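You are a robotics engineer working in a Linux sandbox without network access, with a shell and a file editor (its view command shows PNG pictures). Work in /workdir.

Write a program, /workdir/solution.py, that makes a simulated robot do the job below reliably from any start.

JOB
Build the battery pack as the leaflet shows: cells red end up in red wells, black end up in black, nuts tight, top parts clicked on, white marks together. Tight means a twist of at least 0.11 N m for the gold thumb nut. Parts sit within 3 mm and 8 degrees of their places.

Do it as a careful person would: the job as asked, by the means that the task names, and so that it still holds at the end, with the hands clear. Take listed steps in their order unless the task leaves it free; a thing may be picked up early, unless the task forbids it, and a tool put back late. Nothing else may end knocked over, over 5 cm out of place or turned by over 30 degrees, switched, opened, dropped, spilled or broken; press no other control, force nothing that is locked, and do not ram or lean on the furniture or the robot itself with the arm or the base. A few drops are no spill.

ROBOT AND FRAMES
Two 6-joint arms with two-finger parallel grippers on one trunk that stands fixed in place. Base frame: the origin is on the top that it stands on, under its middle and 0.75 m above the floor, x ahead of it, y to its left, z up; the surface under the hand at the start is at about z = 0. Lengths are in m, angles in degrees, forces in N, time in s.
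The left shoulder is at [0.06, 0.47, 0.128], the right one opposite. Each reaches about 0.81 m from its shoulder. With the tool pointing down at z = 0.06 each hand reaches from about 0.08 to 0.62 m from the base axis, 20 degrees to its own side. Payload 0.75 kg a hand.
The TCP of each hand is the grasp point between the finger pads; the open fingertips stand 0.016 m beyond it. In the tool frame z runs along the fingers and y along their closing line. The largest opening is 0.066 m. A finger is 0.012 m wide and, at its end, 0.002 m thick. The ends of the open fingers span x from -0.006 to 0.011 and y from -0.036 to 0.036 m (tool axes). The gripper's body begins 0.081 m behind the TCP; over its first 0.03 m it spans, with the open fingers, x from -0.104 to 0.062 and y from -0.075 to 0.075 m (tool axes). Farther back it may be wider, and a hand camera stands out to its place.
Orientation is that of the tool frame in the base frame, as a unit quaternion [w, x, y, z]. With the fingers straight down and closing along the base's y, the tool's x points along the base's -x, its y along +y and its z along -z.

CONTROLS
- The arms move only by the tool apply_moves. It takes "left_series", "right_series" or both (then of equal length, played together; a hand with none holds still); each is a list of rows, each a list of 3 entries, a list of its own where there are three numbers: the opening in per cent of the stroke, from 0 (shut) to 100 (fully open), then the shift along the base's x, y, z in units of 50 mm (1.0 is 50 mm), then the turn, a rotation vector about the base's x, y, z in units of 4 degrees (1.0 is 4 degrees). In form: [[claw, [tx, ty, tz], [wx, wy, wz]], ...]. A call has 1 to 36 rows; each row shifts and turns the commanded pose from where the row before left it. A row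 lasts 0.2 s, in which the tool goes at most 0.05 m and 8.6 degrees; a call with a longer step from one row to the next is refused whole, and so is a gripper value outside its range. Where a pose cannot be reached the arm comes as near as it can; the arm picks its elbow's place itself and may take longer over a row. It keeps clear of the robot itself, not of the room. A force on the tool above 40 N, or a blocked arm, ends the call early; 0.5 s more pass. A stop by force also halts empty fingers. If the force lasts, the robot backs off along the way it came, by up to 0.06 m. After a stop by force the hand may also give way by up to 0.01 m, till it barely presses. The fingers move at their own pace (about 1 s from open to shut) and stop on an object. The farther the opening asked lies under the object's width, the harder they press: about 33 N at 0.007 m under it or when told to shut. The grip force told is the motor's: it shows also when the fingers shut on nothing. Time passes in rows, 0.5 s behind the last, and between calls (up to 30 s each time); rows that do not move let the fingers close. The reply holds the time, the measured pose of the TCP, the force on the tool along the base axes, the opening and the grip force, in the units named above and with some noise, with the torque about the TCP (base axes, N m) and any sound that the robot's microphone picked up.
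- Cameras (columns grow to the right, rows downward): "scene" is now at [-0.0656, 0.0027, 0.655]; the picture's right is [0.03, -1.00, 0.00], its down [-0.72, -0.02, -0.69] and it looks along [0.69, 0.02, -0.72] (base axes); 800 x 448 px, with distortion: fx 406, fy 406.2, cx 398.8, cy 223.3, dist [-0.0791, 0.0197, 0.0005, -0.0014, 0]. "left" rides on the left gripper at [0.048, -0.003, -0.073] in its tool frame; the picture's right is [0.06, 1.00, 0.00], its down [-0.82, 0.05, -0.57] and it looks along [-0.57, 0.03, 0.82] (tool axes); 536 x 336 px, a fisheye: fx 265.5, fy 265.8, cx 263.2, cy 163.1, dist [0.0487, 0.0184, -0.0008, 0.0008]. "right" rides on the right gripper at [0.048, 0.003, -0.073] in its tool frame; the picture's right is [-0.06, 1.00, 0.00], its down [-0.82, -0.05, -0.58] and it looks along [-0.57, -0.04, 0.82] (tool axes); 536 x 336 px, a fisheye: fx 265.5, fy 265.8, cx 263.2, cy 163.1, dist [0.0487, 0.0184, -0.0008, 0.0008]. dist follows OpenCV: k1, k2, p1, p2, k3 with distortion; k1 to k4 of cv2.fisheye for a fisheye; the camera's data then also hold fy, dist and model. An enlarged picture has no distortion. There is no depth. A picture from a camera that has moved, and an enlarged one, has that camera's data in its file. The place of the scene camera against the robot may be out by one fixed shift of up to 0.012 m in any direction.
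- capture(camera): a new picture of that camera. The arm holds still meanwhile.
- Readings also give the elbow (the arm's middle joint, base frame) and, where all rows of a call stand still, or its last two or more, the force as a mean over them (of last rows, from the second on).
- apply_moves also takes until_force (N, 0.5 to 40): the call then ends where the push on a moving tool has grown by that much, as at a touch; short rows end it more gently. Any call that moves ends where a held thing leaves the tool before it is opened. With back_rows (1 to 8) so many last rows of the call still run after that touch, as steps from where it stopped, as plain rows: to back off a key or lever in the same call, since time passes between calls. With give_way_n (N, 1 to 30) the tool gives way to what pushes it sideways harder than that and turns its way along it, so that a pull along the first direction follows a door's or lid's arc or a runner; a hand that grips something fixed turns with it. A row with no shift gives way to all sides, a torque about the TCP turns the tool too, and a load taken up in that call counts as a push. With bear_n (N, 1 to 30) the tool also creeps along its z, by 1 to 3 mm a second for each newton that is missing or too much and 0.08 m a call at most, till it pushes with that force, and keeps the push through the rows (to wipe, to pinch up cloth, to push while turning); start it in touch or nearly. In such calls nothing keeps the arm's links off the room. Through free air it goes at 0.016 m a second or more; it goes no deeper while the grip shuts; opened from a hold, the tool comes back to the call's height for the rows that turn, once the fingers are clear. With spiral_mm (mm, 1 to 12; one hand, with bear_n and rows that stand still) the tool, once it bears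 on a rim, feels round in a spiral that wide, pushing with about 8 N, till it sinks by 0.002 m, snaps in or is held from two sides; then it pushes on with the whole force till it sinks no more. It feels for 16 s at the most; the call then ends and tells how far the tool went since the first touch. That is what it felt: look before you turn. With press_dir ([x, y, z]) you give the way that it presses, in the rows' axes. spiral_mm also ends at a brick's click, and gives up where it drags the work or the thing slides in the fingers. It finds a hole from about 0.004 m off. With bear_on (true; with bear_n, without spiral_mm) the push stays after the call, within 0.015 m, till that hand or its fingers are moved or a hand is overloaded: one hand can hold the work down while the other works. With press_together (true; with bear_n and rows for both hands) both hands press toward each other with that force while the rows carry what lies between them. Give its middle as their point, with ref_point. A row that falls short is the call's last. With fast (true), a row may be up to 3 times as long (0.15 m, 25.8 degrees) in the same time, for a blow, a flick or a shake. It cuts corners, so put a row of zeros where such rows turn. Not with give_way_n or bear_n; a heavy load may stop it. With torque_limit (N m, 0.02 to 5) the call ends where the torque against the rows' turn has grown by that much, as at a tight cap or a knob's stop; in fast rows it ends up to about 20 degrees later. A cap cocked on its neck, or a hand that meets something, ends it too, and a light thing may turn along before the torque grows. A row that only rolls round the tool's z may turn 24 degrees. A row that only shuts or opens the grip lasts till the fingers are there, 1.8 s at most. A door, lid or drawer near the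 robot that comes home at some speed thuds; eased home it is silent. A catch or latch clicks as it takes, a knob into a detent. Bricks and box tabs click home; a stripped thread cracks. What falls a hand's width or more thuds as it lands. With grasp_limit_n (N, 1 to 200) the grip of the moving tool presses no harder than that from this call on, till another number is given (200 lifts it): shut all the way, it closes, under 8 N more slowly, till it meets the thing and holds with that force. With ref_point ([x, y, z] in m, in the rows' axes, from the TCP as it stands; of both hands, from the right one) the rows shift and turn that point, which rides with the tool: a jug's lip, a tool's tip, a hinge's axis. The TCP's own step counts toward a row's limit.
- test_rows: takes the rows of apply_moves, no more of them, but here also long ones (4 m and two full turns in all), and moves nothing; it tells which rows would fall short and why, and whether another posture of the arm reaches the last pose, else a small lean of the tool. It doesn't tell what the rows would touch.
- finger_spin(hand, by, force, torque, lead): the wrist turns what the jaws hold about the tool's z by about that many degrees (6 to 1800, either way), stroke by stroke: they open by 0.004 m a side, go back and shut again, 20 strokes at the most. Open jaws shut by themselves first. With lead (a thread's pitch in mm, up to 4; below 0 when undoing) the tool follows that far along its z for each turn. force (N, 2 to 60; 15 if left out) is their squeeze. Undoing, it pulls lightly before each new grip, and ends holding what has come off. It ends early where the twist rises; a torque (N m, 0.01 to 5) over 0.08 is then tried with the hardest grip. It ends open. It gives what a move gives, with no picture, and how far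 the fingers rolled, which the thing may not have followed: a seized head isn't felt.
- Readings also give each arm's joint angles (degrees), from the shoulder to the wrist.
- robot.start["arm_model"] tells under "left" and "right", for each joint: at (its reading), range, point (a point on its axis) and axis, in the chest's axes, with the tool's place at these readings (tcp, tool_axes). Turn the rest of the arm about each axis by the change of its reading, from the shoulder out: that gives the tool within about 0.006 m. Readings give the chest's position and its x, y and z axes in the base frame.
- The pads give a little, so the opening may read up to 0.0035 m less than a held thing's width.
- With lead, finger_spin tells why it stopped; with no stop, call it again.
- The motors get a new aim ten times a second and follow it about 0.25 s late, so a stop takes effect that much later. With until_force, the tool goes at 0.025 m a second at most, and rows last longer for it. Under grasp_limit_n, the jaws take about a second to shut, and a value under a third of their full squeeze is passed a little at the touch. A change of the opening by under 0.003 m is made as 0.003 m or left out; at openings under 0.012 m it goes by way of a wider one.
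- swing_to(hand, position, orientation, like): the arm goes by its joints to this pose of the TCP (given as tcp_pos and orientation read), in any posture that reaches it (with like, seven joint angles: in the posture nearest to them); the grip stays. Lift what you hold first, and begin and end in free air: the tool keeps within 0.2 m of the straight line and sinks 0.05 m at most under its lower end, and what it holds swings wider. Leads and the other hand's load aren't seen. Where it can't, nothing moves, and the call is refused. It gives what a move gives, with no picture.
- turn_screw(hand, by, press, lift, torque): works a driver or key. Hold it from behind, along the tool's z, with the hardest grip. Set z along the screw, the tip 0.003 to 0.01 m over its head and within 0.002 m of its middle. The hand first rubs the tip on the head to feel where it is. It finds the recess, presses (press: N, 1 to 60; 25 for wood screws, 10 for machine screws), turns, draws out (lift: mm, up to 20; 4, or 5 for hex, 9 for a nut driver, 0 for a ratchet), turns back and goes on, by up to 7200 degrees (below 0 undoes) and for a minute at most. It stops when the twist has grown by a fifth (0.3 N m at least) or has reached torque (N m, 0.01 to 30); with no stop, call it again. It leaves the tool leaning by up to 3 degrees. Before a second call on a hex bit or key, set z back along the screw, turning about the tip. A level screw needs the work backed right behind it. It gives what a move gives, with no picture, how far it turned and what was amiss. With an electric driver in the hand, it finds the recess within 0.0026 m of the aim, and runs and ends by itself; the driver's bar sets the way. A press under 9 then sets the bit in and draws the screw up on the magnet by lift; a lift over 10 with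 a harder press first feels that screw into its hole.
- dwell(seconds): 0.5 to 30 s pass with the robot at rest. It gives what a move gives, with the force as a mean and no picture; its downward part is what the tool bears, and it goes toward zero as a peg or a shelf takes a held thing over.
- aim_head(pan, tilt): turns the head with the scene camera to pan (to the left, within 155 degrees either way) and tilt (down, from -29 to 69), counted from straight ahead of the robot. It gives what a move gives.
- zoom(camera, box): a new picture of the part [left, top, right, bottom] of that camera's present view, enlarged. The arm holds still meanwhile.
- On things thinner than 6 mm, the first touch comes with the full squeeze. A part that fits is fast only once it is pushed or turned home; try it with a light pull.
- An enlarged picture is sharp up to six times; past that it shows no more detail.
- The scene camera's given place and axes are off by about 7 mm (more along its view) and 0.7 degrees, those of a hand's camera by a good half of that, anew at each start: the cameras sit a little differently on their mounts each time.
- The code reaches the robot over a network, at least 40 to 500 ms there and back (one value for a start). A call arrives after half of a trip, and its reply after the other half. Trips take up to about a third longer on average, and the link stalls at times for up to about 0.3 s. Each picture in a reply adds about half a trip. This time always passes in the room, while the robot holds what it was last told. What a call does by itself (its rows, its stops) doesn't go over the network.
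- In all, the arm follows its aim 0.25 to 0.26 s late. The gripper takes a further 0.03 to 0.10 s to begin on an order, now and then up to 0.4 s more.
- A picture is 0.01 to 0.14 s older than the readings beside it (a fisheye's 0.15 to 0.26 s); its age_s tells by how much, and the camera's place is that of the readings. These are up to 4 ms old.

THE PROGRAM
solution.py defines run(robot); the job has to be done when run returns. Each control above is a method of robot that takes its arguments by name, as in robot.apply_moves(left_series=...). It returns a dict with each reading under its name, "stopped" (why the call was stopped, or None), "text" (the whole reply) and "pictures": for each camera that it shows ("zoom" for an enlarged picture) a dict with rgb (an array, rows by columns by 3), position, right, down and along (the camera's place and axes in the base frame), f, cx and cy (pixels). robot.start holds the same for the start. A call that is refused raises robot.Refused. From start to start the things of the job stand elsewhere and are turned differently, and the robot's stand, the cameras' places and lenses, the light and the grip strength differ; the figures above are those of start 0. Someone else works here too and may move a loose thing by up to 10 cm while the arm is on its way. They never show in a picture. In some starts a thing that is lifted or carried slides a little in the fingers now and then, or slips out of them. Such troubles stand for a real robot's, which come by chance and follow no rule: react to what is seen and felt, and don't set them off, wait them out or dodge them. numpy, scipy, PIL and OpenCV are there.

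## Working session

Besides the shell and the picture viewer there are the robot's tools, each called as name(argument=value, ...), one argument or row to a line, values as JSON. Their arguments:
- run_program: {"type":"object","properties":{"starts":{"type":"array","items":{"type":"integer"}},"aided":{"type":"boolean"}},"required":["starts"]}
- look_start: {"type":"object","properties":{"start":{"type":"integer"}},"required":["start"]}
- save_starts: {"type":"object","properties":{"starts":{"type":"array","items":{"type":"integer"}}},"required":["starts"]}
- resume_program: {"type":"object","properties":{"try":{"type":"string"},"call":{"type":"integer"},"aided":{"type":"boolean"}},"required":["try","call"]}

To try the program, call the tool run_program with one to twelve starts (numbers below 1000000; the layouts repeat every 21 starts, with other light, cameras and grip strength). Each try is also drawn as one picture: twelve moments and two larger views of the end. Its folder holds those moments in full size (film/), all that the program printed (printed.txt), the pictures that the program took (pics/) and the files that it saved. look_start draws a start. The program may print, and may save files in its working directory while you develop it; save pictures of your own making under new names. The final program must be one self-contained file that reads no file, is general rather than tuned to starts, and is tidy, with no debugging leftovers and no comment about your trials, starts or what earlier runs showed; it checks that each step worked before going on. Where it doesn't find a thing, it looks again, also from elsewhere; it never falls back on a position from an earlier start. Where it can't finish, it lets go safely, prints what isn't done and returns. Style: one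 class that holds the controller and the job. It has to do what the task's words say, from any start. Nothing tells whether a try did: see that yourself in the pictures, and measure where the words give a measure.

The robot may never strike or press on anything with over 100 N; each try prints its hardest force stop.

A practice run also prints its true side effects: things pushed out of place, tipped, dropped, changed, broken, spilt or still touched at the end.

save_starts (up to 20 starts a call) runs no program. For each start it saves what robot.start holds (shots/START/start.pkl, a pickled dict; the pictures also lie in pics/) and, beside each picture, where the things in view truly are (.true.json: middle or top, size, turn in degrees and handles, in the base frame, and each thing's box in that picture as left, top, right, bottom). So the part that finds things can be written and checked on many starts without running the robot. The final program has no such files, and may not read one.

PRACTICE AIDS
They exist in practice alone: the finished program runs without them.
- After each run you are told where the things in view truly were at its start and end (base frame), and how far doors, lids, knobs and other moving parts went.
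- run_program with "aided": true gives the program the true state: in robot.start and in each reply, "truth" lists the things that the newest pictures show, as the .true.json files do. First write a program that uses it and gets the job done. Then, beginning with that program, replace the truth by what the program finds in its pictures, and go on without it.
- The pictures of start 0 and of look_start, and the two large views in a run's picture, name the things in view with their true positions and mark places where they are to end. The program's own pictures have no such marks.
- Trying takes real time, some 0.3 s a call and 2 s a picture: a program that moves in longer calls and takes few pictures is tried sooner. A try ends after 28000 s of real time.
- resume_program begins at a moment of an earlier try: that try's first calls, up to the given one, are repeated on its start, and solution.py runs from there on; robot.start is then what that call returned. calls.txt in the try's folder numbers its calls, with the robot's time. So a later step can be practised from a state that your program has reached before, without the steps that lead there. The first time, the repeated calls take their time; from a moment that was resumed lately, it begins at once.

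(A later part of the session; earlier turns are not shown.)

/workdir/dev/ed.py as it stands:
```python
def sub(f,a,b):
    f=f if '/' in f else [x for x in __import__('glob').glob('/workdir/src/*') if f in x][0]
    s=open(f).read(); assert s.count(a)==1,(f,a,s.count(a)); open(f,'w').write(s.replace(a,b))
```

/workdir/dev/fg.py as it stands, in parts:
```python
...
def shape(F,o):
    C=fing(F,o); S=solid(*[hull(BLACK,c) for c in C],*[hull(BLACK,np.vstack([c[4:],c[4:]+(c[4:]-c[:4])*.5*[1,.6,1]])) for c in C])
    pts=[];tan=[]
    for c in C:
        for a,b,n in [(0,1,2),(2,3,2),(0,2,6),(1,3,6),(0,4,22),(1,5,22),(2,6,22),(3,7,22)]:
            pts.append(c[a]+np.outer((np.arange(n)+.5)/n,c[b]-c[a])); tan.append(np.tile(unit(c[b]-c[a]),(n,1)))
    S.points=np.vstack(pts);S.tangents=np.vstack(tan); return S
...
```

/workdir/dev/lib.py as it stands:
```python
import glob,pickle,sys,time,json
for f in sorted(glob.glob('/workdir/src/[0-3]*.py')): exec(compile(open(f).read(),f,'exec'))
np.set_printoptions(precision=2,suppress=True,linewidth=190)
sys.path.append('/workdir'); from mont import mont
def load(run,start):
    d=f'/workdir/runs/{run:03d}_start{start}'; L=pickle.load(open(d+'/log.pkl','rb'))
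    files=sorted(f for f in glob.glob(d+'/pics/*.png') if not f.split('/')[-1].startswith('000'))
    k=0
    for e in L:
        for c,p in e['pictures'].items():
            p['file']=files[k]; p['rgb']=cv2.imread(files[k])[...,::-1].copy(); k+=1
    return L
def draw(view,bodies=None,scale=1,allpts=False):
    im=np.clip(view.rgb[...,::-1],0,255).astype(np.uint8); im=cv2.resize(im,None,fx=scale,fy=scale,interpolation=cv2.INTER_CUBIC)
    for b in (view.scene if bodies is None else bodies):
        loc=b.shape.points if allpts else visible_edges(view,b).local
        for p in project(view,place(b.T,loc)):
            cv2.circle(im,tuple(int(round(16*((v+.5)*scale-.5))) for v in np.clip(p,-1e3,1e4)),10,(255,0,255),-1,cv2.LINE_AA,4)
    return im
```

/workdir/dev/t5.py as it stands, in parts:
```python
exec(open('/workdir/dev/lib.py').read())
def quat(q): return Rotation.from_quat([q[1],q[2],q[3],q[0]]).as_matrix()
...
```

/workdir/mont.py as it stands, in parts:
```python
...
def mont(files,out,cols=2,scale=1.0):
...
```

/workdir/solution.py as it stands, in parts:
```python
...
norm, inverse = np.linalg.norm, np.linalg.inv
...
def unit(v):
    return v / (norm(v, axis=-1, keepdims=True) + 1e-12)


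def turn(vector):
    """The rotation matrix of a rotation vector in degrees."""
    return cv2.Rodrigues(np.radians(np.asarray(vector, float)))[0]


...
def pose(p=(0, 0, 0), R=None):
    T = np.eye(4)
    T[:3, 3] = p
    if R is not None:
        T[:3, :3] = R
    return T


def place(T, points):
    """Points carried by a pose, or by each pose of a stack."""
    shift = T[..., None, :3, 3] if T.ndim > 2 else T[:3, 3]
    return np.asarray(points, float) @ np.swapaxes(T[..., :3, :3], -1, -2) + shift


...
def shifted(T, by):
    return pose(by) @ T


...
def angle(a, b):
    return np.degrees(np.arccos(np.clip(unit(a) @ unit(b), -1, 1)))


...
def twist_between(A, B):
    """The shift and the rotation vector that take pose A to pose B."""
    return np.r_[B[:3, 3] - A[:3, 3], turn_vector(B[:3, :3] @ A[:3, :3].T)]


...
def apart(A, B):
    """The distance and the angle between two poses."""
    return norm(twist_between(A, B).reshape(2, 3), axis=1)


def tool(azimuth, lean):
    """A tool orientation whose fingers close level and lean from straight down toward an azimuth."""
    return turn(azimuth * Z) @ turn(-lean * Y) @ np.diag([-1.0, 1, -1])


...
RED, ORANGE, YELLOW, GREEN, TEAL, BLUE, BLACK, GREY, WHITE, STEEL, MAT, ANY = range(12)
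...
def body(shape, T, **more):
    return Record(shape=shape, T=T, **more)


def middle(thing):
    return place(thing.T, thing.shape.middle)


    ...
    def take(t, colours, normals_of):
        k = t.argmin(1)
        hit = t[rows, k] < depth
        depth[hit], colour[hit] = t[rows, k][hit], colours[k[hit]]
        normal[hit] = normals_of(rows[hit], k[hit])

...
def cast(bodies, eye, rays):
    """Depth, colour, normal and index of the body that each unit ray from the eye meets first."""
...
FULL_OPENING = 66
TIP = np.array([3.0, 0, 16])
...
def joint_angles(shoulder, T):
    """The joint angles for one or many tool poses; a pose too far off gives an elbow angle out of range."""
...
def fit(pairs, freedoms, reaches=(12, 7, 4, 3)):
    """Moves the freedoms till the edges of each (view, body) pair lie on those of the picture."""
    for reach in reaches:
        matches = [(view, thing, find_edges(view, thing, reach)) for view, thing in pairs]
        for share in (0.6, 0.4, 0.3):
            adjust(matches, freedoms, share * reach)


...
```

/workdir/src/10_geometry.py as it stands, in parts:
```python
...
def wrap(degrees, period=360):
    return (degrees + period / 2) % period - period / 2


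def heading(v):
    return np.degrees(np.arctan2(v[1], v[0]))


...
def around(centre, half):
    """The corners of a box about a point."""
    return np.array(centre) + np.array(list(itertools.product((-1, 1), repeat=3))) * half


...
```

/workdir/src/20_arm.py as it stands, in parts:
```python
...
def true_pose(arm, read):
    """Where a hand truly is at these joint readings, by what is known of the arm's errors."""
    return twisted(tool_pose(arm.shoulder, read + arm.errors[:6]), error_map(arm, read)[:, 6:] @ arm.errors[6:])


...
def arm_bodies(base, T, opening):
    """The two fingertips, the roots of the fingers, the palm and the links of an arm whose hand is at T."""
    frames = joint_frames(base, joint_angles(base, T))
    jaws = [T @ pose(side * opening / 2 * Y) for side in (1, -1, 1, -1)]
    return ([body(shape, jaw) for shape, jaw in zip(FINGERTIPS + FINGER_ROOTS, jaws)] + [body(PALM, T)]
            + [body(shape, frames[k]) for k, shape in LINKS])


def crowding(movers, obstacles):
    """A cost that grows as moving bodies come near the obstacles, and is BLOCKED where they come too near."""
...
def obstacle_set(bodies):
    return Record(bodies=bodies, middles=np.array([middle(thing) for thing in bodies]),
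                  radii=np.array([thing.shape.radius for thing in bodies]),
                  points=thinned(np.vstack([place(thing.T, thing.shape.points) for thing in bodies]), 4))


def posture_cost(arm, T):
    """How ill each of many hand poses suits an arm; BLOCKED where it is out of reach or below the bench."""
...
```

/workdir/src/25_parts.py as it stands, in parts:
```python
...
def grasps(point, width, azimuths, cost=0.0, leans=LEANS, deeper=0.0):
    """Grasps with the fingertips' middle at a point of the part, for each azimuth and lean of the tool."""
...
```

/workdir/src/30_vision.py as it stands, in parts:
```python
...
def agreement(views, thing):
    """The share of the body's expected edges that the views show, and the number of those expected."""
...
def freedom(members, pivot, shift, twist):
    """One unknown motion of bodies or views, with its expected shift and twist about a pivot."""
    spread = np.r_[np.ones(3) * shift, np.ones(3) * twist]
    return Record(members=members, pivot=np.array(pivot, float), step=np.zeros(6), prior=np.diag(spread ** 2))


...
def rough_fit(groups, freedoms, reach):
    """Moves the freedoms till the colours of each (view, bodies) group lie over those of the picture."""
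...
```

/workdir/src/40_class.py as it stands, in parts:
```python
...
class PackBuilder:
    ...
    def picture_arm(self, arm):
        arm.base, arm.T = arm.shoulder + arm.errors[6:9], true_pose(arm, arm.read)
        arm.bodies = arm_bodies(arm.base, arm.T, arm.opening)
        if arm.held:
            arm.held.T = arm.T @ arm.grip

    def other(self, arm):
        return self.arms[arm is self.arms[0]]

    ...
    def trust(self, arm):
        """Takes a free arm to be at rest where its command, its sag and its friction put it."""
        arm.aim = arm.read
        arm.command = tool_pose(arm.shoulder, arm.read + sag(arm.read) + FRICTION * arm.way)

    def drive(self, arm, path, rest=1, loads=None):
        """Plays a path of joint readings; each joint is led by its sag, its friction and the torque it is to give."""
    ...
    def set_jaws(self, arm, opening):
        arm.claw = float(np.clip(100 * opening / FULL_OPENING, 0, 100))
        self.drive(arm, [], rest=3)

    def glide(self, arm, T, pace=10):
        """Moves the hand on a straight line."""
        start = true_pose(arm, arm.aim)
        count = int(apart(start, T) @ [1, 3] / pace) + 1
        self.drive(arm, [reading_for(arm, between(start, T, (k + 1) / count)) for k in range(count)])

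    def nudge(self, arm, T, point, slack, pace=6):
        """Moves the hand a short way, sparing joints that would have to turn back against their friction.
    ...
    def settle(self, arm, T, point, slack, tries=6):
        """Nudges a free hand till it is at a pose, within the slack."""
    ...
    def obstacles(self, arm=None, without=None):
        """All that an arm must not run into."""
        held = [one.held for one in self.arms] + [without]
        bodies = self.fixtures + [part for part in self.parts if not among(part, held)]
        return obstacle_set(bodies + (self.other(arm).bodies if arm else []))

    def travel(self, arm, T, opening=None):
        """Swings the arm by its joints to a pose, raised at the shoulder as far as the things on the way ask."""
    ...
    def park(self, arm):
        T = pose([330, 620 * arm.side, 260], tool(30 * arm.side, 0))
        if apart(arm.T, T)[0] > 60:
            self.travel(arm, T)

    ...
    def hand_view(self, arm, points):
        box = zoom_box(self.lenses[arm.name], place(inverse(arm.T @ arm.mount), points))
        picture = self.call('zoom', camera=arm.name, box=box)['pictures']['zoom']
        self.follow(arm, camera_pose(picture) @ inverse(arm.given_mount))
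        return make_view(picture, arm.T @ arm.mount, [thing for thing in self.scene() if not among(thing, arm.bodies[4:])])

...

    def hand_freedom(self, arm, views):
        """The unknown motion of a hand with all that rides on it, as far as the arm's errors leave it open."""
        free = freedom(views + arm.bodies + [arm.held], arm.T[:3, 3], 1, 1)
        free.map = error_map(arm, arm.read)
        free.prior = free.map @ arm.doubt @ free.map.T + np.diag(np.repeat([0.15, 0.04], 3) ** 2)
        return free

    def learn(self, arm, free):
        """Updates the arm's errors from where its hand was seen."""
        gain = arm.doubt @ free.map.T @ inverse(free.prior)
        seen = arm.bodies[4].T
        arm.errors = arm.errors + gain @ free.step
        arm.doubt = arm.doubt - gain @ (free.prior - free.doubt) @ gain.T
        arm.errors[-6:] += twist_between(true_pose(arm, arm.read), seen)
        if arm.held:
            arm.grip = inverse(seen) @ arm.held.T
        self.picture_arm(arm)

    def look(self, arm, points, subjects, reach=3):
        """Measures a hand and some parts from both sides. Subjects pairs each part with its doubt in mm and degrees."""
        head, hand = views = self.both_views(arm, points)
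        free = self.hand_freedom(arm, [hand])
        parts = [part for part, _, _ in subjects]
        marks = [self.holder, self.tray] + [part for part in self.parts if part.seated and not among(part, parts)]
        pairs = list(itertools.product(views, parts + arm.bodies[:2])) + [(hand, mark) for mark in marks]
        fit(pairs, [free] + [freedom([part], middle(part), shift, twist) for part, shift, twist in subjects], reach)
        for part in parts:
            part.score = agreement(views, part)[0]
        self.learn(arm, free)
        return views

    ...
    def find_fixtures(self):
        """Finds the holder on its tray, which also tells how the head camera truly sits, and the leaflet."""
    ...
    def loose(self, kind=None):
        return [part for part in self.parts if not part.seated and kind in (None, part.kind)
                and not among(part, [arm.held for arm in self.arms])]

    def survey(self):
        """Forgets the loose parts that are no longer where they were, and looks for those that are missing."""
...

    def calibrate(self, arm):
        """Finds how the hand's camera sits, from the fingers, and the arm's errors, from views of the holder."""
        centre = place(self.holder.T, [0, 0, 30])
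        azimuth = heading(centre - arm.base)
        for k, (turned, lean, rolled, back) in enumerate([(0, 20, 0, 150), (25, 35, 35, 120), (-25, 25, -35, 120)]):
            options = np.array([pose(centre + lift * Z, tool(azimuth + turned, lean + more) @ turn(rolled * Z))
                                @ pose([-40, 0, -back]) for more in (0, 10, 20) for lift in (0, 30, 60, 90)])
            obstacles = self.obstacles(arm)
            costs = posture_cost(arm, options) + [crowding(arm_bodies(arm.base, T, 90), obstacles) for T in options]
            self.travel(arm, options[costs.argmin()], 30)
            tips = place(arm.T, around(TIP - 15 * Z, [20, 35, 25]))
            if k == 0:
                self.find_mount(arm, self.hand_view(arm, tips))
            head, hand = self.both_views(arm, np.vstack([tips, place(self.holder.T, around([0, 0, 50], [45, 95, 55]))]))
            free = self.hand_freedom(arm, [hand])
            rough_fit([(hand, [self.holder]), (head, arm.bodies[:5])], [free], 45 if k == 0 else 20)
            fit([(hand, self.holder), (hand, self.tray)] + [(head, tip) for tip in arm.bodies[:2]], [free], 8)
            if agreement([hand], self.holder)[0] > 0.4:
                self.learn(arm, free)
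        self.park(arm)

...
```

```bash
cd /workdir; cat > src/45_handling.py <<'E'

    # ------------------------------------------------------------ planning

    def site(self, arm, part, poses, play, aloft=False):
        """All ways for an arm to hold a part at each of these poses, by pose, spin and grasp, with their costs."""
        kind = part.kind
        hands = np.array(poses)[:, None, None] @ kind.spins[:, None] @ np.array([grasp.T for grasp in kind.grasps])
        cost = posture_cost(arm, hands) + [1 + grasp.cost / 2 for grasp in kind.grasps]
        return Record(arm=arm, kind=kind, poses=poses, play=play, aloft=aloft, hands=hands, cost=cost,
                      least=cost.min(1), known=set(), obstacles=self.obstacles(without=part))

    def examine(self, site, index):
        """Completes the cost of one way to hold a part by what the arm would touch or hide."""
        arm, T = site.arm, site.hands[index]
        opening = min(site.kind.grasps[index[2]].width + site.play, FULL_OPENING)
        bodies = arm_bodies(arm.base, T, opening)
        cost = crowding(bodies, site.obstacles)
        if cost < BLOCKED:
            away = T @ pose(-40 * Z) if site.aloft else shifted(T, 45 * Z)
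            hidden = cast(bodies[2:], self.eye[:3, 3], unit(place(T, [TIP]) - self.eye[:3, 3]))[3][0] >= 0
            cost += (crowding(bodies[:5], obstacle_set([body(site.kind.shape, site.poses[index[0]])])) + 2 * hidden
                     + (posture_cost(arm, away) + crowding(arm_bodies(arm.base, away, opening), site.obstacles)) / 4)
        site.cost[index] += cost - 1
        site.least[index[0]] = site.cost[index[0]].min(0)
        site.known.add(index)

    def cheapest(self, routes):
        """The cheapest of some routes, each a list of legs that carry a part from one site to another."""
        for _ in range(1500):
            totals = [sum((a.least + b.least).min(1) for a, b in legs) + 6 * len(legs) for legs in routes]
            k = np.argmin([total.min() for total in totals])
            if totals[k].min() >= BLOCKED:
                break
            stops = []
            for leg in routes[k]:
                spots = [min(totals[k].argmin(), len(site.poses) - 1) for site in leg]
                grasp = sum(site.least[spot] for site, spot in zip(leg, spots)).argmin()
                stops += [(site, (spot, site.cost[spot, :, grasp].argmin(), grasp)) for site, spot in zip(leg, spots)]
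            unknown = [(site, index) for site, index in stops if index not in site.known]
            if not unknown:
                return Record(cost=totals[k].min(), stops=[
                    Record(arm=site.arm, aloft=site.aloft, T=site.poses[index[0]], width=site.kind.grasps[index[2]].width,
                           hold=inverse(site.poses[index[0]]) @ site.hands[index]) for site, index in stops])
            for site, index in unknown:
                self.examine(site, index)
        return Record(cost=BLOCKED, stops=[])

    def plan(self, part, seat):
        """How to get a part to its seat: directly, from hand to hand, or by laying it down on the way."""
        starts = [self.site(arm, part, [part.T], 14) for arm in self.arms]
        ends = [self.site(arm, part, [seat], 7) for arm in self.arms]
        best = self.cheapest([[leg] for leg in zip(starts, ends)])
        if best.cost > 22 and part.kind is CELL:
            poses = [pose(point, turn(yaw * Z) @ ON_SIDE) @ pose(-CELL.shape.middle) for yaw in range(0, 360, 30)
                     for point in ([430, -130, 190], [430, 130, 190], [480, 0, 220])]
            aloft = [self.site(arm, part, poses, 20, aloft=True) for arm in self.arms]
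            best = min(best, self.cheapest([[(starts[a], aloft[a]), (aloft[1 - a], ends[1 - a])] for a in (0, 1)]),
                       key=lambda route: route.cost)
        return best

    # ------------------------------------------------------------ handling

    def region(self, arm, part, *poses):
        """The points that a picture of a part at some poses, and of the fingertips, has to hold."""
        corners = around(part.shape.middle, (part.shape.high - part.shape.low) / 2 + 8)
        tips = place(arm.T, around(TIP - 10 * Z, [12, arm.opening / 2 + 10, 15]))
        return np.vstack([tips] + [place(T, corners) for T in (part.T, *poses)])

    def close_on(self, arm, part, hold, width):
        """Shuts the fingers on a part and checks by their opening that it is between them."""
        self.set_jaws(arm, 0)
        if not -5 < arm.opening - width < 2.5:
            self.set_jaws(arm, width + 14)
            return False
        off_centre = place(inverse(arm.T) @ part.T @ hold, TIP)[1]
        arm.held, arm.grip = part, pose(-off_centre * Y) @ inverse(arm.T) @ part.T
        return True

    def pick(self, part, stop):
        arm, hold = stop.arm, stop.hold
        rise = place(part.T, part.shape.points)[:, 2].max() - place(part.T @ hold, TIP)[2] + 14
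        self.park(self.other(arm))
        self.travel(arm, shifted(part.T @ hold, rise * Z), stop.width + 14)
        for doubt in (3, 1):
            self.look(arm, self.region(arm, part), [(part, doubt * np.array([1, 1, 0.6]), doubt)], 1 + doubt)
            if part.score < 0.35:
                self.parts = [one for one in self.parts if one is not part]
                raise RuntimeError(f'the {part.kind.name} is no longer where it was')
            T = part.T @ hold
            self.settle(arm, shifted(T, (rise - 8) * Z), place(T, TIP) + rise * Z, [0.6, 0.6, 3, 1, 1, 1])
        self.nudge(arm, T, place(T, TIP), [0.4, 0.4, 0.5, 1, 1, 1])
        self.settle(arm, T, place(T, TIP), [0.7, 0.7, 1, 1.5, 1.5, 1.5], 2)
        grasped = self.close_on(arm, part, hold, stop.width)
        self.glide(arm, shifted(true_pose(arm, arm.aim), (rise + 5) * Z), 6)
        self.trust(arm)
        if not grasped:
            raise RuntimeError(f'the fingers missed the {part.kind.name}')

    def look_at_held(self, arm, *poses, doubt=1.5):
        part = arm.held
        self.look(arm, self.region(arm, part, *poses), [(part, doubt, 2.5 * doubt)], 1.5 + doubt)
        if part.score < 0.35:
            raise RuntimeError(f'the {part.kind.name} has slipped')

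    def let_go(self, arm, width, away):
        arm.held = None
        self.set_jaws(arm, width + 8)
        self.glide(arm, shifted(true_pose(arm, arm.aim), away), 6)
        self.trust(arm)

    def hand_over(self, part, give, take):
        giver, taker = give.arm, take.arm
        self.travel(giver, give.T @ inverse(giver.grip))
        self.look_at_held(giver)
        self.travel(taker, part.T @ take.hold @ pose(-45 * Z), take.width + 24)
        for back in (22, 0):
            self.look(taker, self.region(taker, part), [(part, 1, 1)], 4)
            giver.grip = inverse(giver.T) @ part.T
            T = part.T @ take.hold @ pose(-back * Z)
            self.glide(taker, T, 6)
            self.settle(taker, T, place(T, TIP), [0.6, 0.6, 0.6, 1.5, 1.5, 1.5])
        if not self.close_on(taker, part, take.hold, take.width):
            raise RuntimeError('the second hand missed the cell')
        self.let_go(giver, give.width + 14, -45 * giver.T[:3, 2])
        self.park(giver)

    def insert(self, arm, seat, width):
        """Lowers the held part into its seat and lets go."""
        part, gate = arm.held, arm.held.kind.gates[0]
        foot = place(seat, part.shape.middle) - (part.shape.high - part.shape.low)[2] / 2 * Z

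        def hand_at(height):
            return shifted(seat, height * Z) @ inverse(arm.grip)

        def height():
            return (middle(part) - place(seat, part.shape.middle))[2]

        self.travel(arm, hand_at(gate + 28))
        self.look_at_held(arm, seat)
        self.glide(arm, hand_at(gate + 12), 6)
        for attempt in range(4):
            for above, slack in ((8, 0.6), (4, 0.2)):
                self.settle(arm, hand_at(gate + above), foot + (gate + above) * Z, [slack, slack, 1.5, 0.7, 0.7, 0.7])
                if above == 8:
                    self.look_at_held(arm, seat, doubt=0.5)
            self.note('before', arm, seat)
            self.nudge(arm, hand_at(gate - 5), foot + (gate - 5) * Z, [0.15, 0.15, 1.5, 0.7, 0.7, 0.7], 3)
            self.note('gate', arm, seat)
            if height() < gate - 2:
                break
            self.glide(arm, hand_at(gate + 10), 5)
        self.glide(arm, hand_at(-3), 4)
        self.note('down', arm, seat)
        self.let_go(arm, width, 35 * Z)
        self.look(arm, self.region(arm, part), [(part, 1.5, 3)], 3)
        part.seated = True
        self.note('seated', arm, seat, part)

    def fit_part(self, kind, seat):
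        """Brings one of the loose parts of a kind to a seat."""
        self.survey()
        parts = sorted(self.loose(kind), key=lambda part: norm(middle(part) - seat[:3, 3]))
        route, part = min(((self.plan(part, seat), part) for part in parts[:2]), key=lambda pair: pair[0].cost)
        self.note('plan', route)
        first, *between_stops, last = route.stops
        self.pick(part, first)
        if between_stops:
            self.hand_over(part, *between_stops)
        spun = last.T @ last.hold @ last.arm.grip
        spin = min(kind.spins, key=lambda spin: apart(seat @ spin, spun)[1])
        self.insert(last.arm, seat @ spin, last.width)

    # ------------------------------------------------------------ the job

    def prepare(self):
        for arm in self.arms:
            goal = joint_angles(arm.shoulder, pose([330, 620 * arm.side, 260], tool(30 * arm.side, 0)))
            raised = arm.read - 8 * np.eye(6)[1]
            self.drive(arm, [*np.linspace(arm.read, raised, 4)[1:], *np.linspace(raised, goal, 22)[1:]])
            self.trust(arm)
        self.find_fixtures()
        self.survey()
        for arm in self.arms:
            self.calibrate(arm)

    def cell_seat(self, x, y, colour):
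        return self.holder.T @ (pose([x, y, WELL_FLOOR]) if colour == RED else pose([x, y, WELL_FLOOR + CELL_LENGTH], INVERTED))

    def build(self):
        self.prepare()
        for well in sorted(WELLS, key=lambda well: (well[2] != RED, -well[1] if well[2] == RED else well[1])):
            self.fit_part(CELL, self.cell_seat(*well))
E
cat > dev/wrap.py <<'E'


import pickle, time, traceback
np.set_printoptions(precision=2, suppress=True, linewidth=200)
def r2(x): return np.round(np.asarray(x, float), 2)
class Dev(PackBuilder):
    def __init__(s, robot):
        s.log = []; s.n = 0; s.start = {k: v for k, v in robot.start.items()}
        super().__init__(robot)
    def call(s, control, **kw):
        pre = {a.name: dict(aim=a.aim.copy(), way=a.way.copy(), command=a.command.copy(), read=a.read.copy()) for a in s.arms}
        r = super().call(control, **kw); s.n += 1
        d = {k: v for k, v in r.items() if k != 'pictures'}
        d['pictures'] = {c: {k: v for k, v in p.items() if k != 'rgb'} for c, p in r.get('pictures', {}).items()}
        d.update(control=control, args=kw, pre=pre, who=[f.name for f in traceback.extract_stack()[-8:-1]], post={a.name: dict(read=a.read.copy(), T=a.T.copy()) for a in s.arms})
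        s.log.append(d)
        if r.get('stopped'): print(s.n, 'STOPPED', r['stopped'])
        snd = [l for l in r.get('text', '').split('\n') if 'sound' in l or 'heard' in l]
        if snd: print(s.n, 'SOUND', snd)
        return r
    def learn(s, arm, free):
        super().learn(arm, free); s.last = free
    def look(s, arm, points, subjects, reach=3):
        before = [p.T.copy() for p, _, _ in subjects]; g = arm.grip.copy() if arm.held else None
        v = super().look(arm, points, subjects, reach)
        print(s.n, '  look', arm.name[0], r2(s.last.step), *[(p.kind.name, round(p.score, 2), r2(twist_between(b if p is not arm.held else g, p.T if p is not arm.held else arm.grip)).tolist()) for (p, _, _), b in zip(subjects, before)])
        return v
    def calibrate(s, arm):
        super().calibrate(arm); print(s.n, 'calib', arm.name, arm.errors[:9], 'mount', twist_between(arm.given_mount, arm.mount))
    def note(s, what, *a):
        if what == 'plan':
            print(s.n, 'plan', round(a[0].cost, 1), [(t.arm.name, round(angle(-(t.T @ t.hold)[:3, 2], Z)), round(t.width), joint_angles(t.arm.base, t.T @ t.hold).round().astype(int).tolist()) for t in a[0].stops]); return
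        arm, seat = a[:2]; part = a[2] if len(a) > 2 else arm.held
        h = (part.shape.high - part.shape.low)[2] / 2
        foot = part.shape.middle - h * Z * np.sign(seat[2, 2])
        last = [e for e in s.log if arm.name + '_wrist_force' in e][-1]
        print(s.n, '   ', what, place(part.T, foot) - place(seat, foot), twist_between(seat, part.T)[3:], 'F', last[arm.name + '_wrist_force'], 'open', round(arm.opening, 1))
    def save(s):
        pickle.dump(s.log, open('log.pkl', 'wb')); pickle.dump(s.start, open('start.pkl', 'wb'))
def run(robot):
    b = Dev(robot)
    try: b.build()
    except Exception: print(traceback.format_exc()[-1500:])
    finally: b.save(); print('calls', b.n, 'cpu', round(time.process_time()))
E
cat > mk.sh <<'E'
#!/bin/bash
# mk.sh [extra dev files...]
cd /workdir; python3 - "$@" <<'P'
import sys,glob
t=''
for f in sorted(glob.glob('src/*.py')):
    s=open(f).read()
    t+=('\n\n' if t and s.startswith('# ---') else '')+s
for f in sys.argv[1:]: t+=open(f).read()
compile(t,'solution.py','exec'); open('solution.py','w').write(t); print(t.count('\n'),'lines')
P
E
chmod +x mk.sh; ./mk.sh dev/wrap.py
```

```text
1452 lines
```

run_program(
  starts=[9],
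  aided=true,
)

```text
start 9: the program ran to its end; ended at 28 s after 17 calls; force stops 0; side effects: none; picture: runs/010_start9/film.png
truly, at the start (base frame, m): pack cell middle [0.575, -0.14, 0.038], turned 90.0 degrees; pack cell middle [0.575, -0.195, 0.038], turned 90.0 degrees; pack cell middle [0.564, -0.327, 0.038], turned 12.0 degrees; pack cell middle [0.387, 0.059, 0.038], turned -54.0 degrees; pack cell middle [0.515, -0.195, 0.038], turned 90.0 degrees; pack cell middle [0.521, -0.29, 0.038], turned -177.0 degrees; cell spacer frame middle [0.415, -0.22, 0.022], turned 90.0 degrees; cell link middle [0.433, 0.195, 0.016], turned -119.0 degrees; cell link middle [0.416, 0.261, 0.016], turned -71.0 degrees; cell link middle [0.512, 0.426, 0.016], turned 82.0 degrees; pack cover middle [0.432, 0.43, 0.019], turned -94.0 degrees; gold thumb nut middle [0.639, -0.41, 0.007], turned 20.0 degrees; balance module middle [0.561, 0.199, 0.011], turned -84.0 degrees; green plug-in fuse middle [0.585, 0.43, 0.011], turned 32.0 degrees; yellow dust cap middle [0.592, 0.342, 0.013], turned 6.0 degrees; battery pack leaflet middle [0.224, 0.09, 0.133], turned 90.0 degrees
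truly, at the end (base frame, m): pack cell middle [0.575, -0.14, 0.038], turned 90.0 degrees; pack cell middle [0.575, -0.195, 0.038], turned 90.0 degrees; pack cell middle [0.564, -0.327, 0.038], turned 12.0 degrees; pack cell middle [0.387, 0.059, 0.038], turned -54.0 degrees; pack cell middle [0.515, -0.195, 0.038], turned 90.0 degrees; pack cell middle [0.521, -0.29, 0.038], turned -177.0 degrees; cell spacer frame middle [0.415, -0.22, 0.022], turned 90.0 degrees; cell link middle [0.433, 0.195, 0.016], turned -119.0 degrees; cell link middle [0.416, 0.261, 0.016], turned -71.0 degrees; cell link middle [0.512, 0.426, 0.016], turned 82.0 degrees; pack cover middle [0.432, 0.43, 0.019], turned -94.0 degrees; gold thumb nut middle [0.639, -0.41, 0.007], turned 20.0 degrees; gold thumb nut middle [0.58, 0.469, 0.007], turned -166.0 degrees; balance module middle [0.561, 0.199, 0.011], turned -84.0 degrees; green plug-in fuse middle [0.585, 0.43, 0.011], turned 32.0 degrees; yellow dust cap middle [0.592, 0.342, 0.013], turned 6.0 degrees
Traceback (most recent call last):
  File "solution.py", line 1450, in run
    try: b.build()
         ~~~~~~~^^
  File "solution.py", line 1406, in build
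    self.prepare()
    ~~~~~~~~~~~~^^
  File "solution.py", line 1400, in prepare
    self.calibrate(arm)
    ~~~~~~~~~~~~~~^^^^^
  File "solution.py", line 1437, in calibrate
    super().calibrate(arm); print(s.n, 'calib', arm.name, arm.errors[:9], 'mount', twist_between(arm.given_mount, arm.mount))
    ~~~~~~~~~~~~~~~~~^^^^^
  File "solution.py", line 1202, in calibrate
    rough_fit([(hand, [self.holder]), (head, arm.bodies[:5])], [free], 45 if k == 0 else 20)
    ~~~~~~~~~^^^^^^^^^^^^^^^^^^^^^^^^^^^^^^^^^^^^^^^^^^^^^^^^^^^^^^^^^^^^^^^^^^^^^^^^^^^^^^^
  File "solution.py", line 802, in rough_fit
    adjust(matches, freedoms, 1)
    ~~~~~~^^^^^^^^^^^^^^^^^^^^^^
  File "solution.py", line 743, in adjust
    member.T = motion @ member.T
                        ^^^^^^^^
AttributeError: 'NoneType' object has no attribute 'T'

calls 17 cpu 11
```

```bash
cd /workdir; python3 - <<'E'
exec(open('dev/ed.py').read())
sub('40_class','views + arm.bodies + [arm.held], arm.T','views + arm.bodies + ([arm.held] if arm.held else []), arm.T')
s=open('dev/lib.py').read()
s=s.replace("""for f in sorted(glob.glob('/workdir/src/[0-3]*.py')): exec(compile(open(f).read(),f,'exec'))""","""import subprocess
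_t=''.join(open(f).read() for f in sorted(glob.glob('/workdir/src/*.py')))+open('/workdir/dev/wrap.py').read()
open('/tmp/all.py','w').write(_t); exec(compile(_t,'/tmp/all.py','exec'))""")
s+='''
class End(BaseException): pass
class Replay:
    class Refused(Exception): pass
    def __init__(s,run,start,upto=10**9):
        s.L=load(run,start); s.k=0; s.upto=upto; s.start=pickle.load(open(f'/workdir/runs/{run:03d}_start{start}/start.pkl','rb'))
    def __getattr__(s,name):
        def f(**kw):
            if s.k>=min(len(s.L),s.upto): raise End
            e=s.L[s.k]
            if e['control']!=name or e['args'].get('camera')!=kw.get('camera'):
                print('diverged at',s.k+1,e['control'],name); raise End
            s.k+=1; return e
        return f
def replay(run,start,upto=10**9,cls=None):
    b=(cls or Dev)(Replay(run,start,upto))
    try: b.build()
    except End: pass
    return b
'''
open('dev/lib.py','w').write(s)
E
./mk.sh dev/wrap.py; cat > dev/r1.py <<'E'
exec(open('/workdir/dev/lib.py').read())
ims=[]
class D(Dev):
    def learn(s,arm,free):
        super().learn(arm,free); print(free.step); ims.extend(draw(v) for v in s.vs)
    def both_views(s,*a): s.vs=super().both_views(*a); return s.vs
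b=replay(10,9,cls=D); print(twist_between(b.arms[0].given_mount,b.arms[0].mount))
mont(ims,'v/a.png',2)
E
python3 dev/r1.py
```

```text
1452 lines
[-16.38   1.77   1.36  -2.93   1.6    1.47]
[ 5.01  0.88 -9.65 -0.13  0.24 -0.2 ]
(536, 1600, 3)
```

View /workdir/v/a.png

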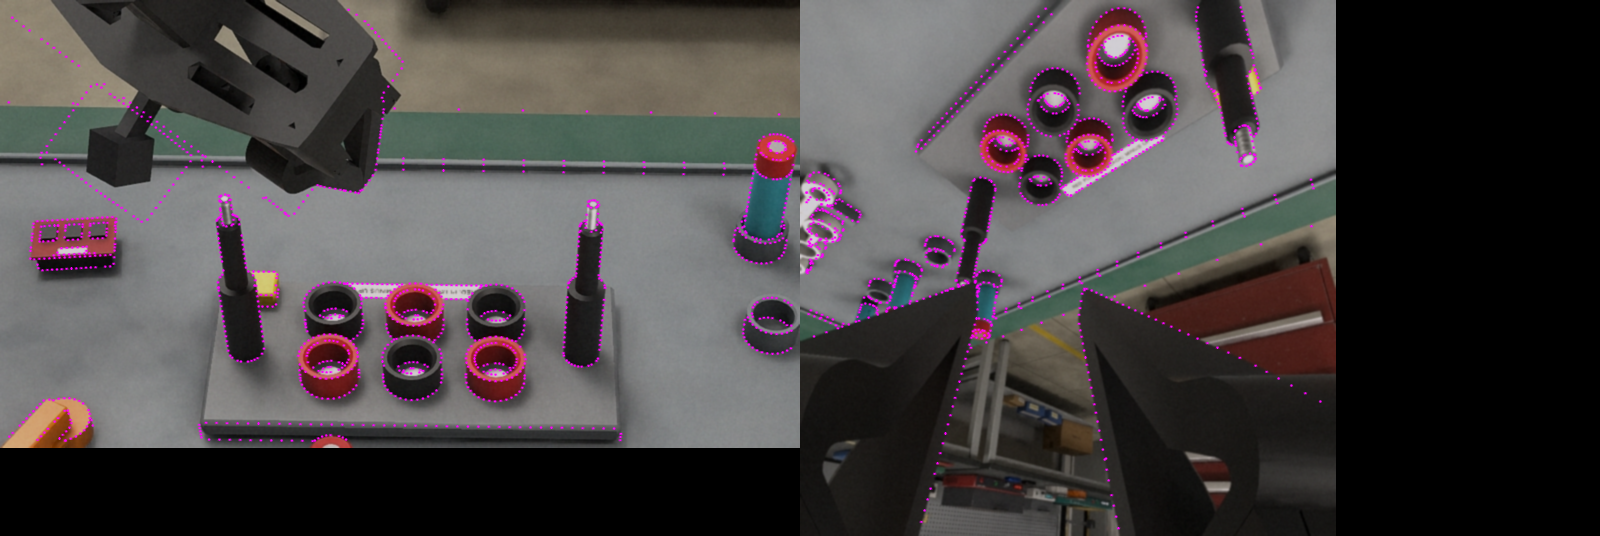

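```bash
cd /workdir; python3 - <<'E'
exec(open('dev/ed.py').read())
s=open('src/40_class.py').read()
s=s[:s.index('    def calibrate(self, arm):')]+'''    def go_to_best(self, arm, poses, opening):
        obstacles = self.obstacles(arm)
        costs = posture_cost(arm, np.array(poses)) + [crowding(arm_bodies(arm.base, T, 90), obstacles) for T in poses]
        self.travel(arm, poses[costs.argmin()], opening)

    def find_mount(self, arm):
        """Finds how a hand's camera truly sits, from the fingers seen against the tray."""
        spots = [place(self.holder.T, [x, arm.side * y, z]) for x in (-90, -50) for y in (230, 300) for z in (125, 150)]
        self.go_to_best(arm, [pose(spot, tool(0, 0)) for spot in spots], 30)
        view = self.hand_view(arm, place(arm.T, around(TIP - 15 * Z, [20, 35, 25])))
        start, found = view.T, []
        for along in (-7, 0, 7):
            view.T = shifted(start, along * arm.T[:3, 2])
            free = freedom([view], view.T[:3, 3], 4, 0.3)
            rough_fit([(view, arm.bodies[:4])], [free], 12)
            fit([(view, tip) for tip in arm.bodies[:2]], [free], 3)
            found.append((sum(agreement([view], tip)[0] for tip in arm.bodies[:2]), view.T))
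        arm.mount = inverse(arm.T) @ max(found, key=lambda one: one[0])[1]

    def calibrate(self, arm):
        """Learns an arm's errors from views of the holder in several postures."""
        self.find_mount(arm)
        centre = place(self.holder.T, [0, 0, 30])
        azimuth = heading(centre - arm.base)
        for turned, lean, rolled, reach in ((0, 20, 0, 45), (25, 35, 35, 25), (-25, 25, -35, 15)):
            self.go_to_best(arm, [pose(centre + lift * Z, tool(azimuth + turned, lean + more) @ turn(rolled * Z))
                                  @ pose([-40, 0, -140]) for more in (0, 10, 20) for lift in (0, 30, 60, 90)], 30)
            head, hand = self.both_views(arm, np.vstack([place(arm.T, around(TIP - 15 * Z, [20, 35, 25])),
                                                         place(self.holder.T, around([0, 0, 50], [45, 95, 55]))]))
            free = self.hand_freedom(arm, hand)
            rough_fit([(hand, [self.holder]), (head, arm.bodies[:5])], [free], reach)
            marks = [(hand, self.holder), (hand, self.tray)]
            fit(marks, [free], 8)
            fit(marks + list(itertools.product((head, hand), arm.bodies[:2])), [free, freedom([hand], hand.T[:3, 3], 1, 0.2)], 3)
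            if agreement([hand], self.holder)[0] > 0.4:
                self.learn(arm, free, hand)
            self.picture_arm(arm)
        self.park(arm)
'''
open('src/40_class.py','w').write(s)
sub('40_class','def hand_freedom(self, arm, views):','def hand_freedom(self, arm, view):')
sub('40_class','freedom(views + arm.bodies + (','freedom([view] + arm.bodies + (')
sub('40_class','def learn(self, arm, free):','def learn(self, arm, free, view):')
sub('40_class','''        if arm.held:
            arm.grip = inverse(seen)''','''        arm.mount = inverse(seen) @ view.T
        if arm.held:
            arm.grip = inverse(seen)''')
sub('40_class','free = self.hand_freedom(arm, [hand])\n        parts','free = self.hand_freedom(arm, hand)\n        parts')
sub('40_class','''        fit(pairs, [free] + [freedom(''','''        fit(pairs, [free, freedom([hand], hand.T[:3, 3], 0.15, 0.05)]
            + [freedom(''')
sub('40_class','''        self.learn(arm, free)
        return views''','''        self.learn(arm, free, hand)
        return views''')
sub('/workdir/dev/wrap.py','''    def learn(s, arm, free):
        super().learn(arm, free); s.last = free''','''    def learn(s, arm, free, view):
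        m = arm.mount; super().learn(arm, free, view); s.last = free
        if not s.parts or arm.name not in s.ready: print(s.n, '  cal', r2(free.step), r2(twist_between(m, arm.mount)))''')
sub('/workdir/dev/wrap.py',"s.log = []; s.n = 0;","s.log = []; s.ready = []; s.n = 0;")
sub('/workdir/dev/wrap.py',"super().calibrate(arm); print","super().calibrate(arm); s.ready.append(arm.name); print")
E
./mk.sh dev/wrap.py
```

```text
1463 lines
```

run_program(
  starts=[9],
)

```text
start 9: the program ran to its end; ended at 309 s after 236 calls; force stops 0; side effects: bp cell1 is still touched; picture: runs/011_start9/film.png
truly, at the start (base frame, m): pack cell middle [0.575, -0.14, 0.038], turned 90.0 degrees; pack cell middle [0.575, -0.195, 0.038], turned 90.0 degrees; pack cell middle [0.564, -0.327, 0.038], turned 12.0 degrees; pack cell middle [0.387, 0.059, 0.038], turned -54.0 degrees; pack cell middle [0.515, -0.195, 0.038], turned 90.0 degrees; pack cell middle [0.521, -0.29, 0.038], turned -177.0 degrees; cell spacer frame middle [0.415, -0.22, 0.022], turned 90.0 degrees; cell link middle [0.433, 0.195, 0.016], turned -119.0 degrees; cell link middle [0.416, 0.261, 0.016], turned -71.0 degrees; cell link middle [0.512, 0.426, 0.016], turned 82.0 degrees; pack cover middle [0.432, 0.43, 0.019], turned -94.0 degrees; gold thumb nut middle [0.639, -0.41, 0.007], turned 20.0 degrees; balance module middle [0.561, 0.199, 0.011], turned -84.0 degrees; green plug-in fuse middle [0.585, 0.43, 0.011], turned 32.0 degrees; yellow dust cap middle [0.592, 0.342, 0.013], turned 6.0 degrees; battery pack leaflet middle [0.224, 0.09, 0.133], turned 90.0 degrees
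truly, at the end (base frame, m): pack cell middle [0.505, 0.029, 0.05], turned 90.0 degrees; pack cell middle [0.572, -0.197, 0.066], turned 88.0 degrees; pack cell middle [0.564, -0.327, 0.038], turned 12.0 degrees; pack cell middle [0.473, 0.067, 0.05], turned -89.0 degrees; pack cell middle [0.382, 0.068, 0.014], turned 135.0 degrees; pack cell middle [0.521, -0.29, 0.038], turned -177.0 degrees; cell spacer frame middle [0.415, -0.22, 0.022], turned 90.0 degrees; cell link middle [0.433, 0.195, 0.016], turned -119.0 degrees; cell link middle [0.416, 0.261, 0.016], turned -71.0 degrees; cell link middle [0.512, 0.426, 0.016], turned 82.0 degrees; pack cover middle [0.432, 0.431, 0.019], turned -94.0 degrees; gold thumb nut middle [0.639, -0.41, 0.007], turned 20.0 degrees; gold thumb nut middle [0.58, 0.469, 0.007], turned -166.0 degrees; balance module middle [0.561, 0.199, 0.011], turned -84.0 degrees; green plug-in fuse middle [0.585, 0.43, 0.011], turned 32.0 degrees; yellow dust cap middle [0.592, 0.342, 0.013], turned 6.0 degrees
l', np.float64(0.58), [0.51, 0.42, -0.39, -0.38, 0.42, 0.15])
169     before [-0.45  0.17 16.78] [-0.29  2.06  0.29] F [-10.9, -12.2, -3.9] open 17.0
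170     gate [ 1.07 -0.37 14.46] [-0.58  2.23  0.35] F [-9.2, -13.0, -1.7] open 17.0
177   look r [-0.1   0.4   0.31 -0.04  0.02  0.06] ('cell', np.float64(0.6), [-0.09, 0.14, -0.09, -0.1, -0.12, 0.04])
183     before [ 0.02 -0.5  16.16] [ 0.12 -1.15 -0.05] F [8.3, 10.7, -1.9] open 16.9
184     gate [ 1.1   1.77 14.1 ] [ 0.67 -1.62  0.08] F [12.7, 17.4, 2.1] open 16.9
188   look r [0.35 0.37 0.03 0.01 0.07 0.1 ] ('cell', np.float64(0.56), [0.25, 0.06, 0.02, -0.05, 0.36, 0.03])
194     before [-0.   -0.46 17.47] [-0.53  1.26 -0.14] F [3.3, 4.2, 2.1] open 16.9
195     gate [ 0.59 -0.01 14.29] [-0.82  1.35  0.52] F [-12.3, -15.3, 0.2] open 16.9
203   look r [ 0.44  0.51  0.74  0.03 -0.04  0.09] ('cell', np.float64(0.58), [0.16, 0.05, -0.19, -0.05, 0.14, 0.02])
209     before [ 0.29 -0.98 18.91] [ 0.08 -0.6  -0.36] F [1.2, 1.8, -5.6] open 16.9
210     gate [ 1.78  4.01 14.65] [ 1.13 -1.41  0.53] F [12.6, 16.4, 2.5] open 16.9
212     down [ 5.72  5.91 14.76] [ 1.47 -1.68  0.31] F [6.7, 9.4, 13.4] open 17.0
216   look r [ 0.59  0.29 -0.36 -0.    0.31  0.11] ('cell', np.float64(0.02), [-1.99, -0.88, -0.04, -1.04, 2.14, 0.03])
216     seated [ 3.73  5.03 14.72] [0.44 0.46 0.32] F [2.5, 2.5, -5.8] open 26.1
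219 plan 25.4 [('right', 35, 18, [17, 43, 62, 36, 66, 96]), ('right', 56, 18, [52, 38, 55, 27, 35, -14]), ('left', 40, 18, [-23, 32, 58, -40, 94, -85]), ('left', 50, 18, [-57, 42, 67, 50, 41, -72])]
222   look r [-0.11  0.15 -0.12  0.12  0.08  0.1 ] ('cell', np.float64(0.85), [-0.73, 0.1, 0.83, 0.04, 0.03, 0.01])
225   look r [-0.43  0.13 -0.42 -0.05  0.15  0.  ] ('cell', np.float64(0.87), [0.04, -0.12, -0.02, -0.16, -0.01, -0.0])
Traceback (most recent call last):
  File "solution.py", line 1461, in run
    try: b.build()
         ~~~~~~~^^
  File "solution.py", line 1418, in build
    self.fit_part(CELL, self.cell_seat(*well))
    ~~~~~~~~~~~~~^^^^^^^^^^^^^^^^^^^^^^^^^^^^^
  File "solution.py", line 1394, in fit_part
    self.hand_over(part, *between_stops)
    ~~~~~~~~~~~~~~^^^^^^^^^^^^^^^^^^^^^^
  File "solution.py", line 1339, in hand_over
    self.travel(giver, give.T @ inverse(giver.grip))
    ~~~~~~~~~~~^^^^^^^^^^^^^^^^^^^^^^^^^^^^^^^^^^^^^
  File "solution.py", line 1046, in travel
    raise RuntimeError(f'no clear way for the {arm.name} arm')
RuntimeError: no clear way for the right arm

calls 236 cpu 55
```

```bash
cd /workdir; sed 's/np.float64//g' runs/011_start9/printed.txt | head -60 | cut -c1-170
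```

```text
18   cal [-16.54   1.79   1.38  -2.92   1.58   1.33] [-0.18 -0.12  0.24 -0.07  0.05 -0.06]
21   cal [-0.14 -0.45 -1.14  0.4   0.29 -0.14] [ 0.13 -0.03 -0.51 -0.01  0.04  0.01]
24   cal [-0.22 -0.17  0.45 -0.28 -0.07  0.06] [-0.04  0.1   0.24  0.06 -0.04  0.02]
25 calib left [  0.7   -0.09   0.22  -3.28  -1.06  -0.17 -16.26   4.71   0.09] mount [ 4.93  0.61 -9.6  -0.23  0.28 -0.31]
30   cal [-19.04  -0.93   6.78   3.75   0.48   0.62] [-0.19  0.15  0.59  0.05 -0.05  0.09]
33   cal [-0.7  -1.55  0.03  0.4  -0.35 -0.19] [ 0.1  -0.09  0.06 -0.   -0.08 -0.05]
36   cal [ 0.45  0.89 -0.81 -0.39  0.37  0.05] [ 0.07  0.08 -0.51 -0.02  0.09  0.03]
37 calib right [ -1.04  -0.22   0.01   3.44  -2.26  -1.71 -23.78  -5.13   0.38] mount [ 2.91  0.49  1.66  0.05 -0.27  0.47]
40 plan 7.0 [('left', 10, 18, [-52, 32, 75, 2, 64, -13]), ('left', 10, 18, [-43, 44, 49, -6, 78, 33])]
43   look l [ 0.42  0.49 -0.76 -0.03 -0.04  0.12] ('cell', (0.82), [-0.61, 0.12, 0.94, 0.24, -0.22, -0.01])
50   look l [-0.12  0.04 -0.22  0.01  0.01 -0.02] ('cell', (0.79), [0.0, -0.01, 0.12, -0.06, -0.03, 0.0])
58   look l [ 0.15 -0.03  0.26  0.11  0.11  0.06] ('cell', (0.71), [-0.15, -0.05, 0.15, 0.08, -0.02, -0.0])
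64   look l [ 0.11  0.15  0.25  0.02 -0.01 -0.03] ('cell', (0.62), [-0.2, 0.22, 0.15, -0.23, -0.12, 0.03])
70     before [-0.54  0.31 18.13] [ 0.43 -0.47 -0.15] F [-7.9, 8.0, -6.2] open 17.0
71     gate [ 0.67 -0.94 11.86] [-0.02 -0.82  0.38] F [15.7, -15.7, 7.1] open 17.0
72     down [ 0.63 -1.86  0.64] [-0.31 -0.47  0.29] F [10.0, -10.6, 13.4] open 17.0
76   look l [-0.04  0.04 -0.23  0.01  0.01  0.02] ('cell', (0.65), [0.09, 1.61, -0.72, 0.2, 0.24, -0.04])
76     seated [ 0.72 -0.25 -0.08] [-0.11 -0.23  0.25] F [-11.2, 10.8, -5.2] open 26.0
79 plan 8.8 [('right', 35, 18, [24, 41, 65, 32, 53, 116]), ('right', 35, 18, [42, 51, 44, 22, 56, 140])]
83   look r [ 1.05 -0.48 -0.71  0.21  0.1   0.01] ('cell', (0.83), [-1.12, 0.15, 0.97, 0.11, 0.35, 0.03])
91   look r [-0.05  0.29 -0.23  0.01 -0.01  0.02] ('cell', (0.88), [-0.81, 0.38, -0.11, 0.34, 0.69, -0.0])
105   look r [ 1.38 -1.51  0.27  0.01  0.01 -0.24] ('cell', (0.87), [0.32, -0.43, -0.97, 0.32, 1.45, 0.45])
114   look r [-0.75 -1.7  -0.04 -0.14 -0.06 -0.32] ('cell', (0.84), [-0.12, -0.5, -0.19, 0.39, -0.23, 0.29])
120     before [ 1.91  0.9  19.32] [-1.01 -0.14  0.05] F [0.1, -1.6, 0.8] open 17.0
121     gate [1.76 1.88 3.41] [-1.33  0.41 -0.28] F [5.9, 5.3, -0.5] open 17.0
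122     down [ 3.23 -1.11 12.17] [ 0.99 -0.73 -0.58] F [-16.1, -15.9, 1.3] open 17.0
126   look r [ 1.38  1.21 -0.74  0.25 -0.32  0.37] ('cell', (0.33), [-2.14, -0.11, -1.28, -1.45, 0.83, -0.02])
126     seated [ 1.1  -1.22 10.89] [-0.46  0.08 -0.59] F [-8.1, -9.3, -2.1] open 26.0
129 plan 8.1 [('right', 20, 18, [29, 28, 83, 6, 50, -17]), ('right', 20, 18, [50, 48, 44, -7, 69, 22])]
132   look r [-2.4   0.57 -1.08  0.21  0.17  0.25] ('cell', (0.81), [-0.59, -0.1, 0.5, 0.03, 0.3, 0.02])
140   look r [-0.04  0.19 -0.25 -0.01  0.02  0.01] ('cell', (0.79), [0.0, 0.03, 0.09, 0.02, -0.02, -0.0])
154   look r [ 1.66  1.59 -0.1   0.18  0.06  0.51] ('cell', (0.61), [1.31, -1.44, -0.66, 1.39, 0.32, -0.45])
163   look r [ 0.37  0.84  0.27 -0.12 -0.05  0.16] ('cell', (0.58), [0.51, 0.42, -0.39, -0.38, 0.42, 0.15])
169     before [-0.45  0.17 16.78] [-0.29  2.06  0.29] F [-10.9, -12.2, -3.9] open 17.0
170     gate [ 1.07 -0.37 14.46] [-0.58  2.23  0.35] F [-9.2, -13.0, -1.7] open 17.0
177   look r [-0.1   0.4   0.31 -0.04  0.02  0.06] ('cell', (0.6), [-0.09, 0.14, -0.09, -0.1, -0.12, 0.04])
183     before [ 0.02 -0.5  16.16] [ 0.12 -1.15 -0.05] F [8.3, 10.7, -1.9] open 16.9
184     gate [ 1.1   1.77 14.1 ] [ 0.67 -1.62  0.08] F [12.7, 17.4, 2.1] open 16.9
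188   look r [0.35 0.37 0.03 0.01 0.07 0.1 ] ('cell', (0.56), [0.25, 0.06, 0.02, -0.05, 0.36, 0.03])
194     before [-0.   -0.46 17.47] [-0.53  1.26 -0.14] F [3.3, 4.2, 2.1] open 16.9
195     gate [ 0.59 -0.01 14.29] [-0.82  1.35  0.52] F [-12.3, -15.3, 0.2] open 16.9
203   look r [ 0.44  0.51  0.74  0.03 -0.04  0.09] ('cell', (0.58), [0.16, 0.05, -0.19, -0.05, 0.14, 0.02])
209     before [ 0.29 -0.98 18.91] [ 0.08 -0.6  -0.36] F [1.2, 1.8, -5.6] open 16.9
210     gate [ 1.78  4.01 14.65] [ 1.13 -1.41  0.53] F [12.6, 16.4, 2.5] open 16.9
212     down [ 5.72  5.91 14.76] [ 1.47 -1.68  0.31] F [6.7, 9.4, 13.4] open 17.0
216   look r [ 0.59  0.29 -0.36 -0.    0.31  0.11] ('cell', (0.02), [-1.99, -0.88, -0.04, -1.04, 2.14, 0.03])
216     seated [ 3.73  5.03 14.72] [0.44 0.46 0.32] F [2.5, 2.5, -5.8] open 26.1
219 plan 25.4 [('right', 35, 18, [17, 43, 62, 36, 66, 96]), ('right', 56, 18, [52, 38, 55, 27, 35, -14]), ('left', 40, 18, [-23, 32, 58, -40, 94, -85]), ('left', 50, 18, 
222   look r [-0.11  0.15 -0.12  0.12  0.08  0.1 ] ('cell', (0.85), [-0.73, 0.1, 0.83, 0.04, 0.03, 0.01])
225   look r [-0.43  0.13 -0.42 -0.05  0.15  0.  ] ('cell', (0.87), [0.04, -0.12, -0.02, -0.16, -0.01, -0.0])
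Traceback (most recent call last):
  File "solution.py", line 1461, in run
    try: b.build()
         ~~~~~~~^^
  File "solution.py", line 1418, in build
    self.fit_part(CELL, self.cell_seat(*well))
    ~~~~~~~~~~~~~^^^^^^^^^^^^^^^^^^^^^^^^^^^^^
  File "solution.py", line 1394, in fit_part
    self.hand_over(part, *between_stops)
    ~~~~~~~~~~~~~~^^^^^^^^^^^^^^^^^^^^^^
```

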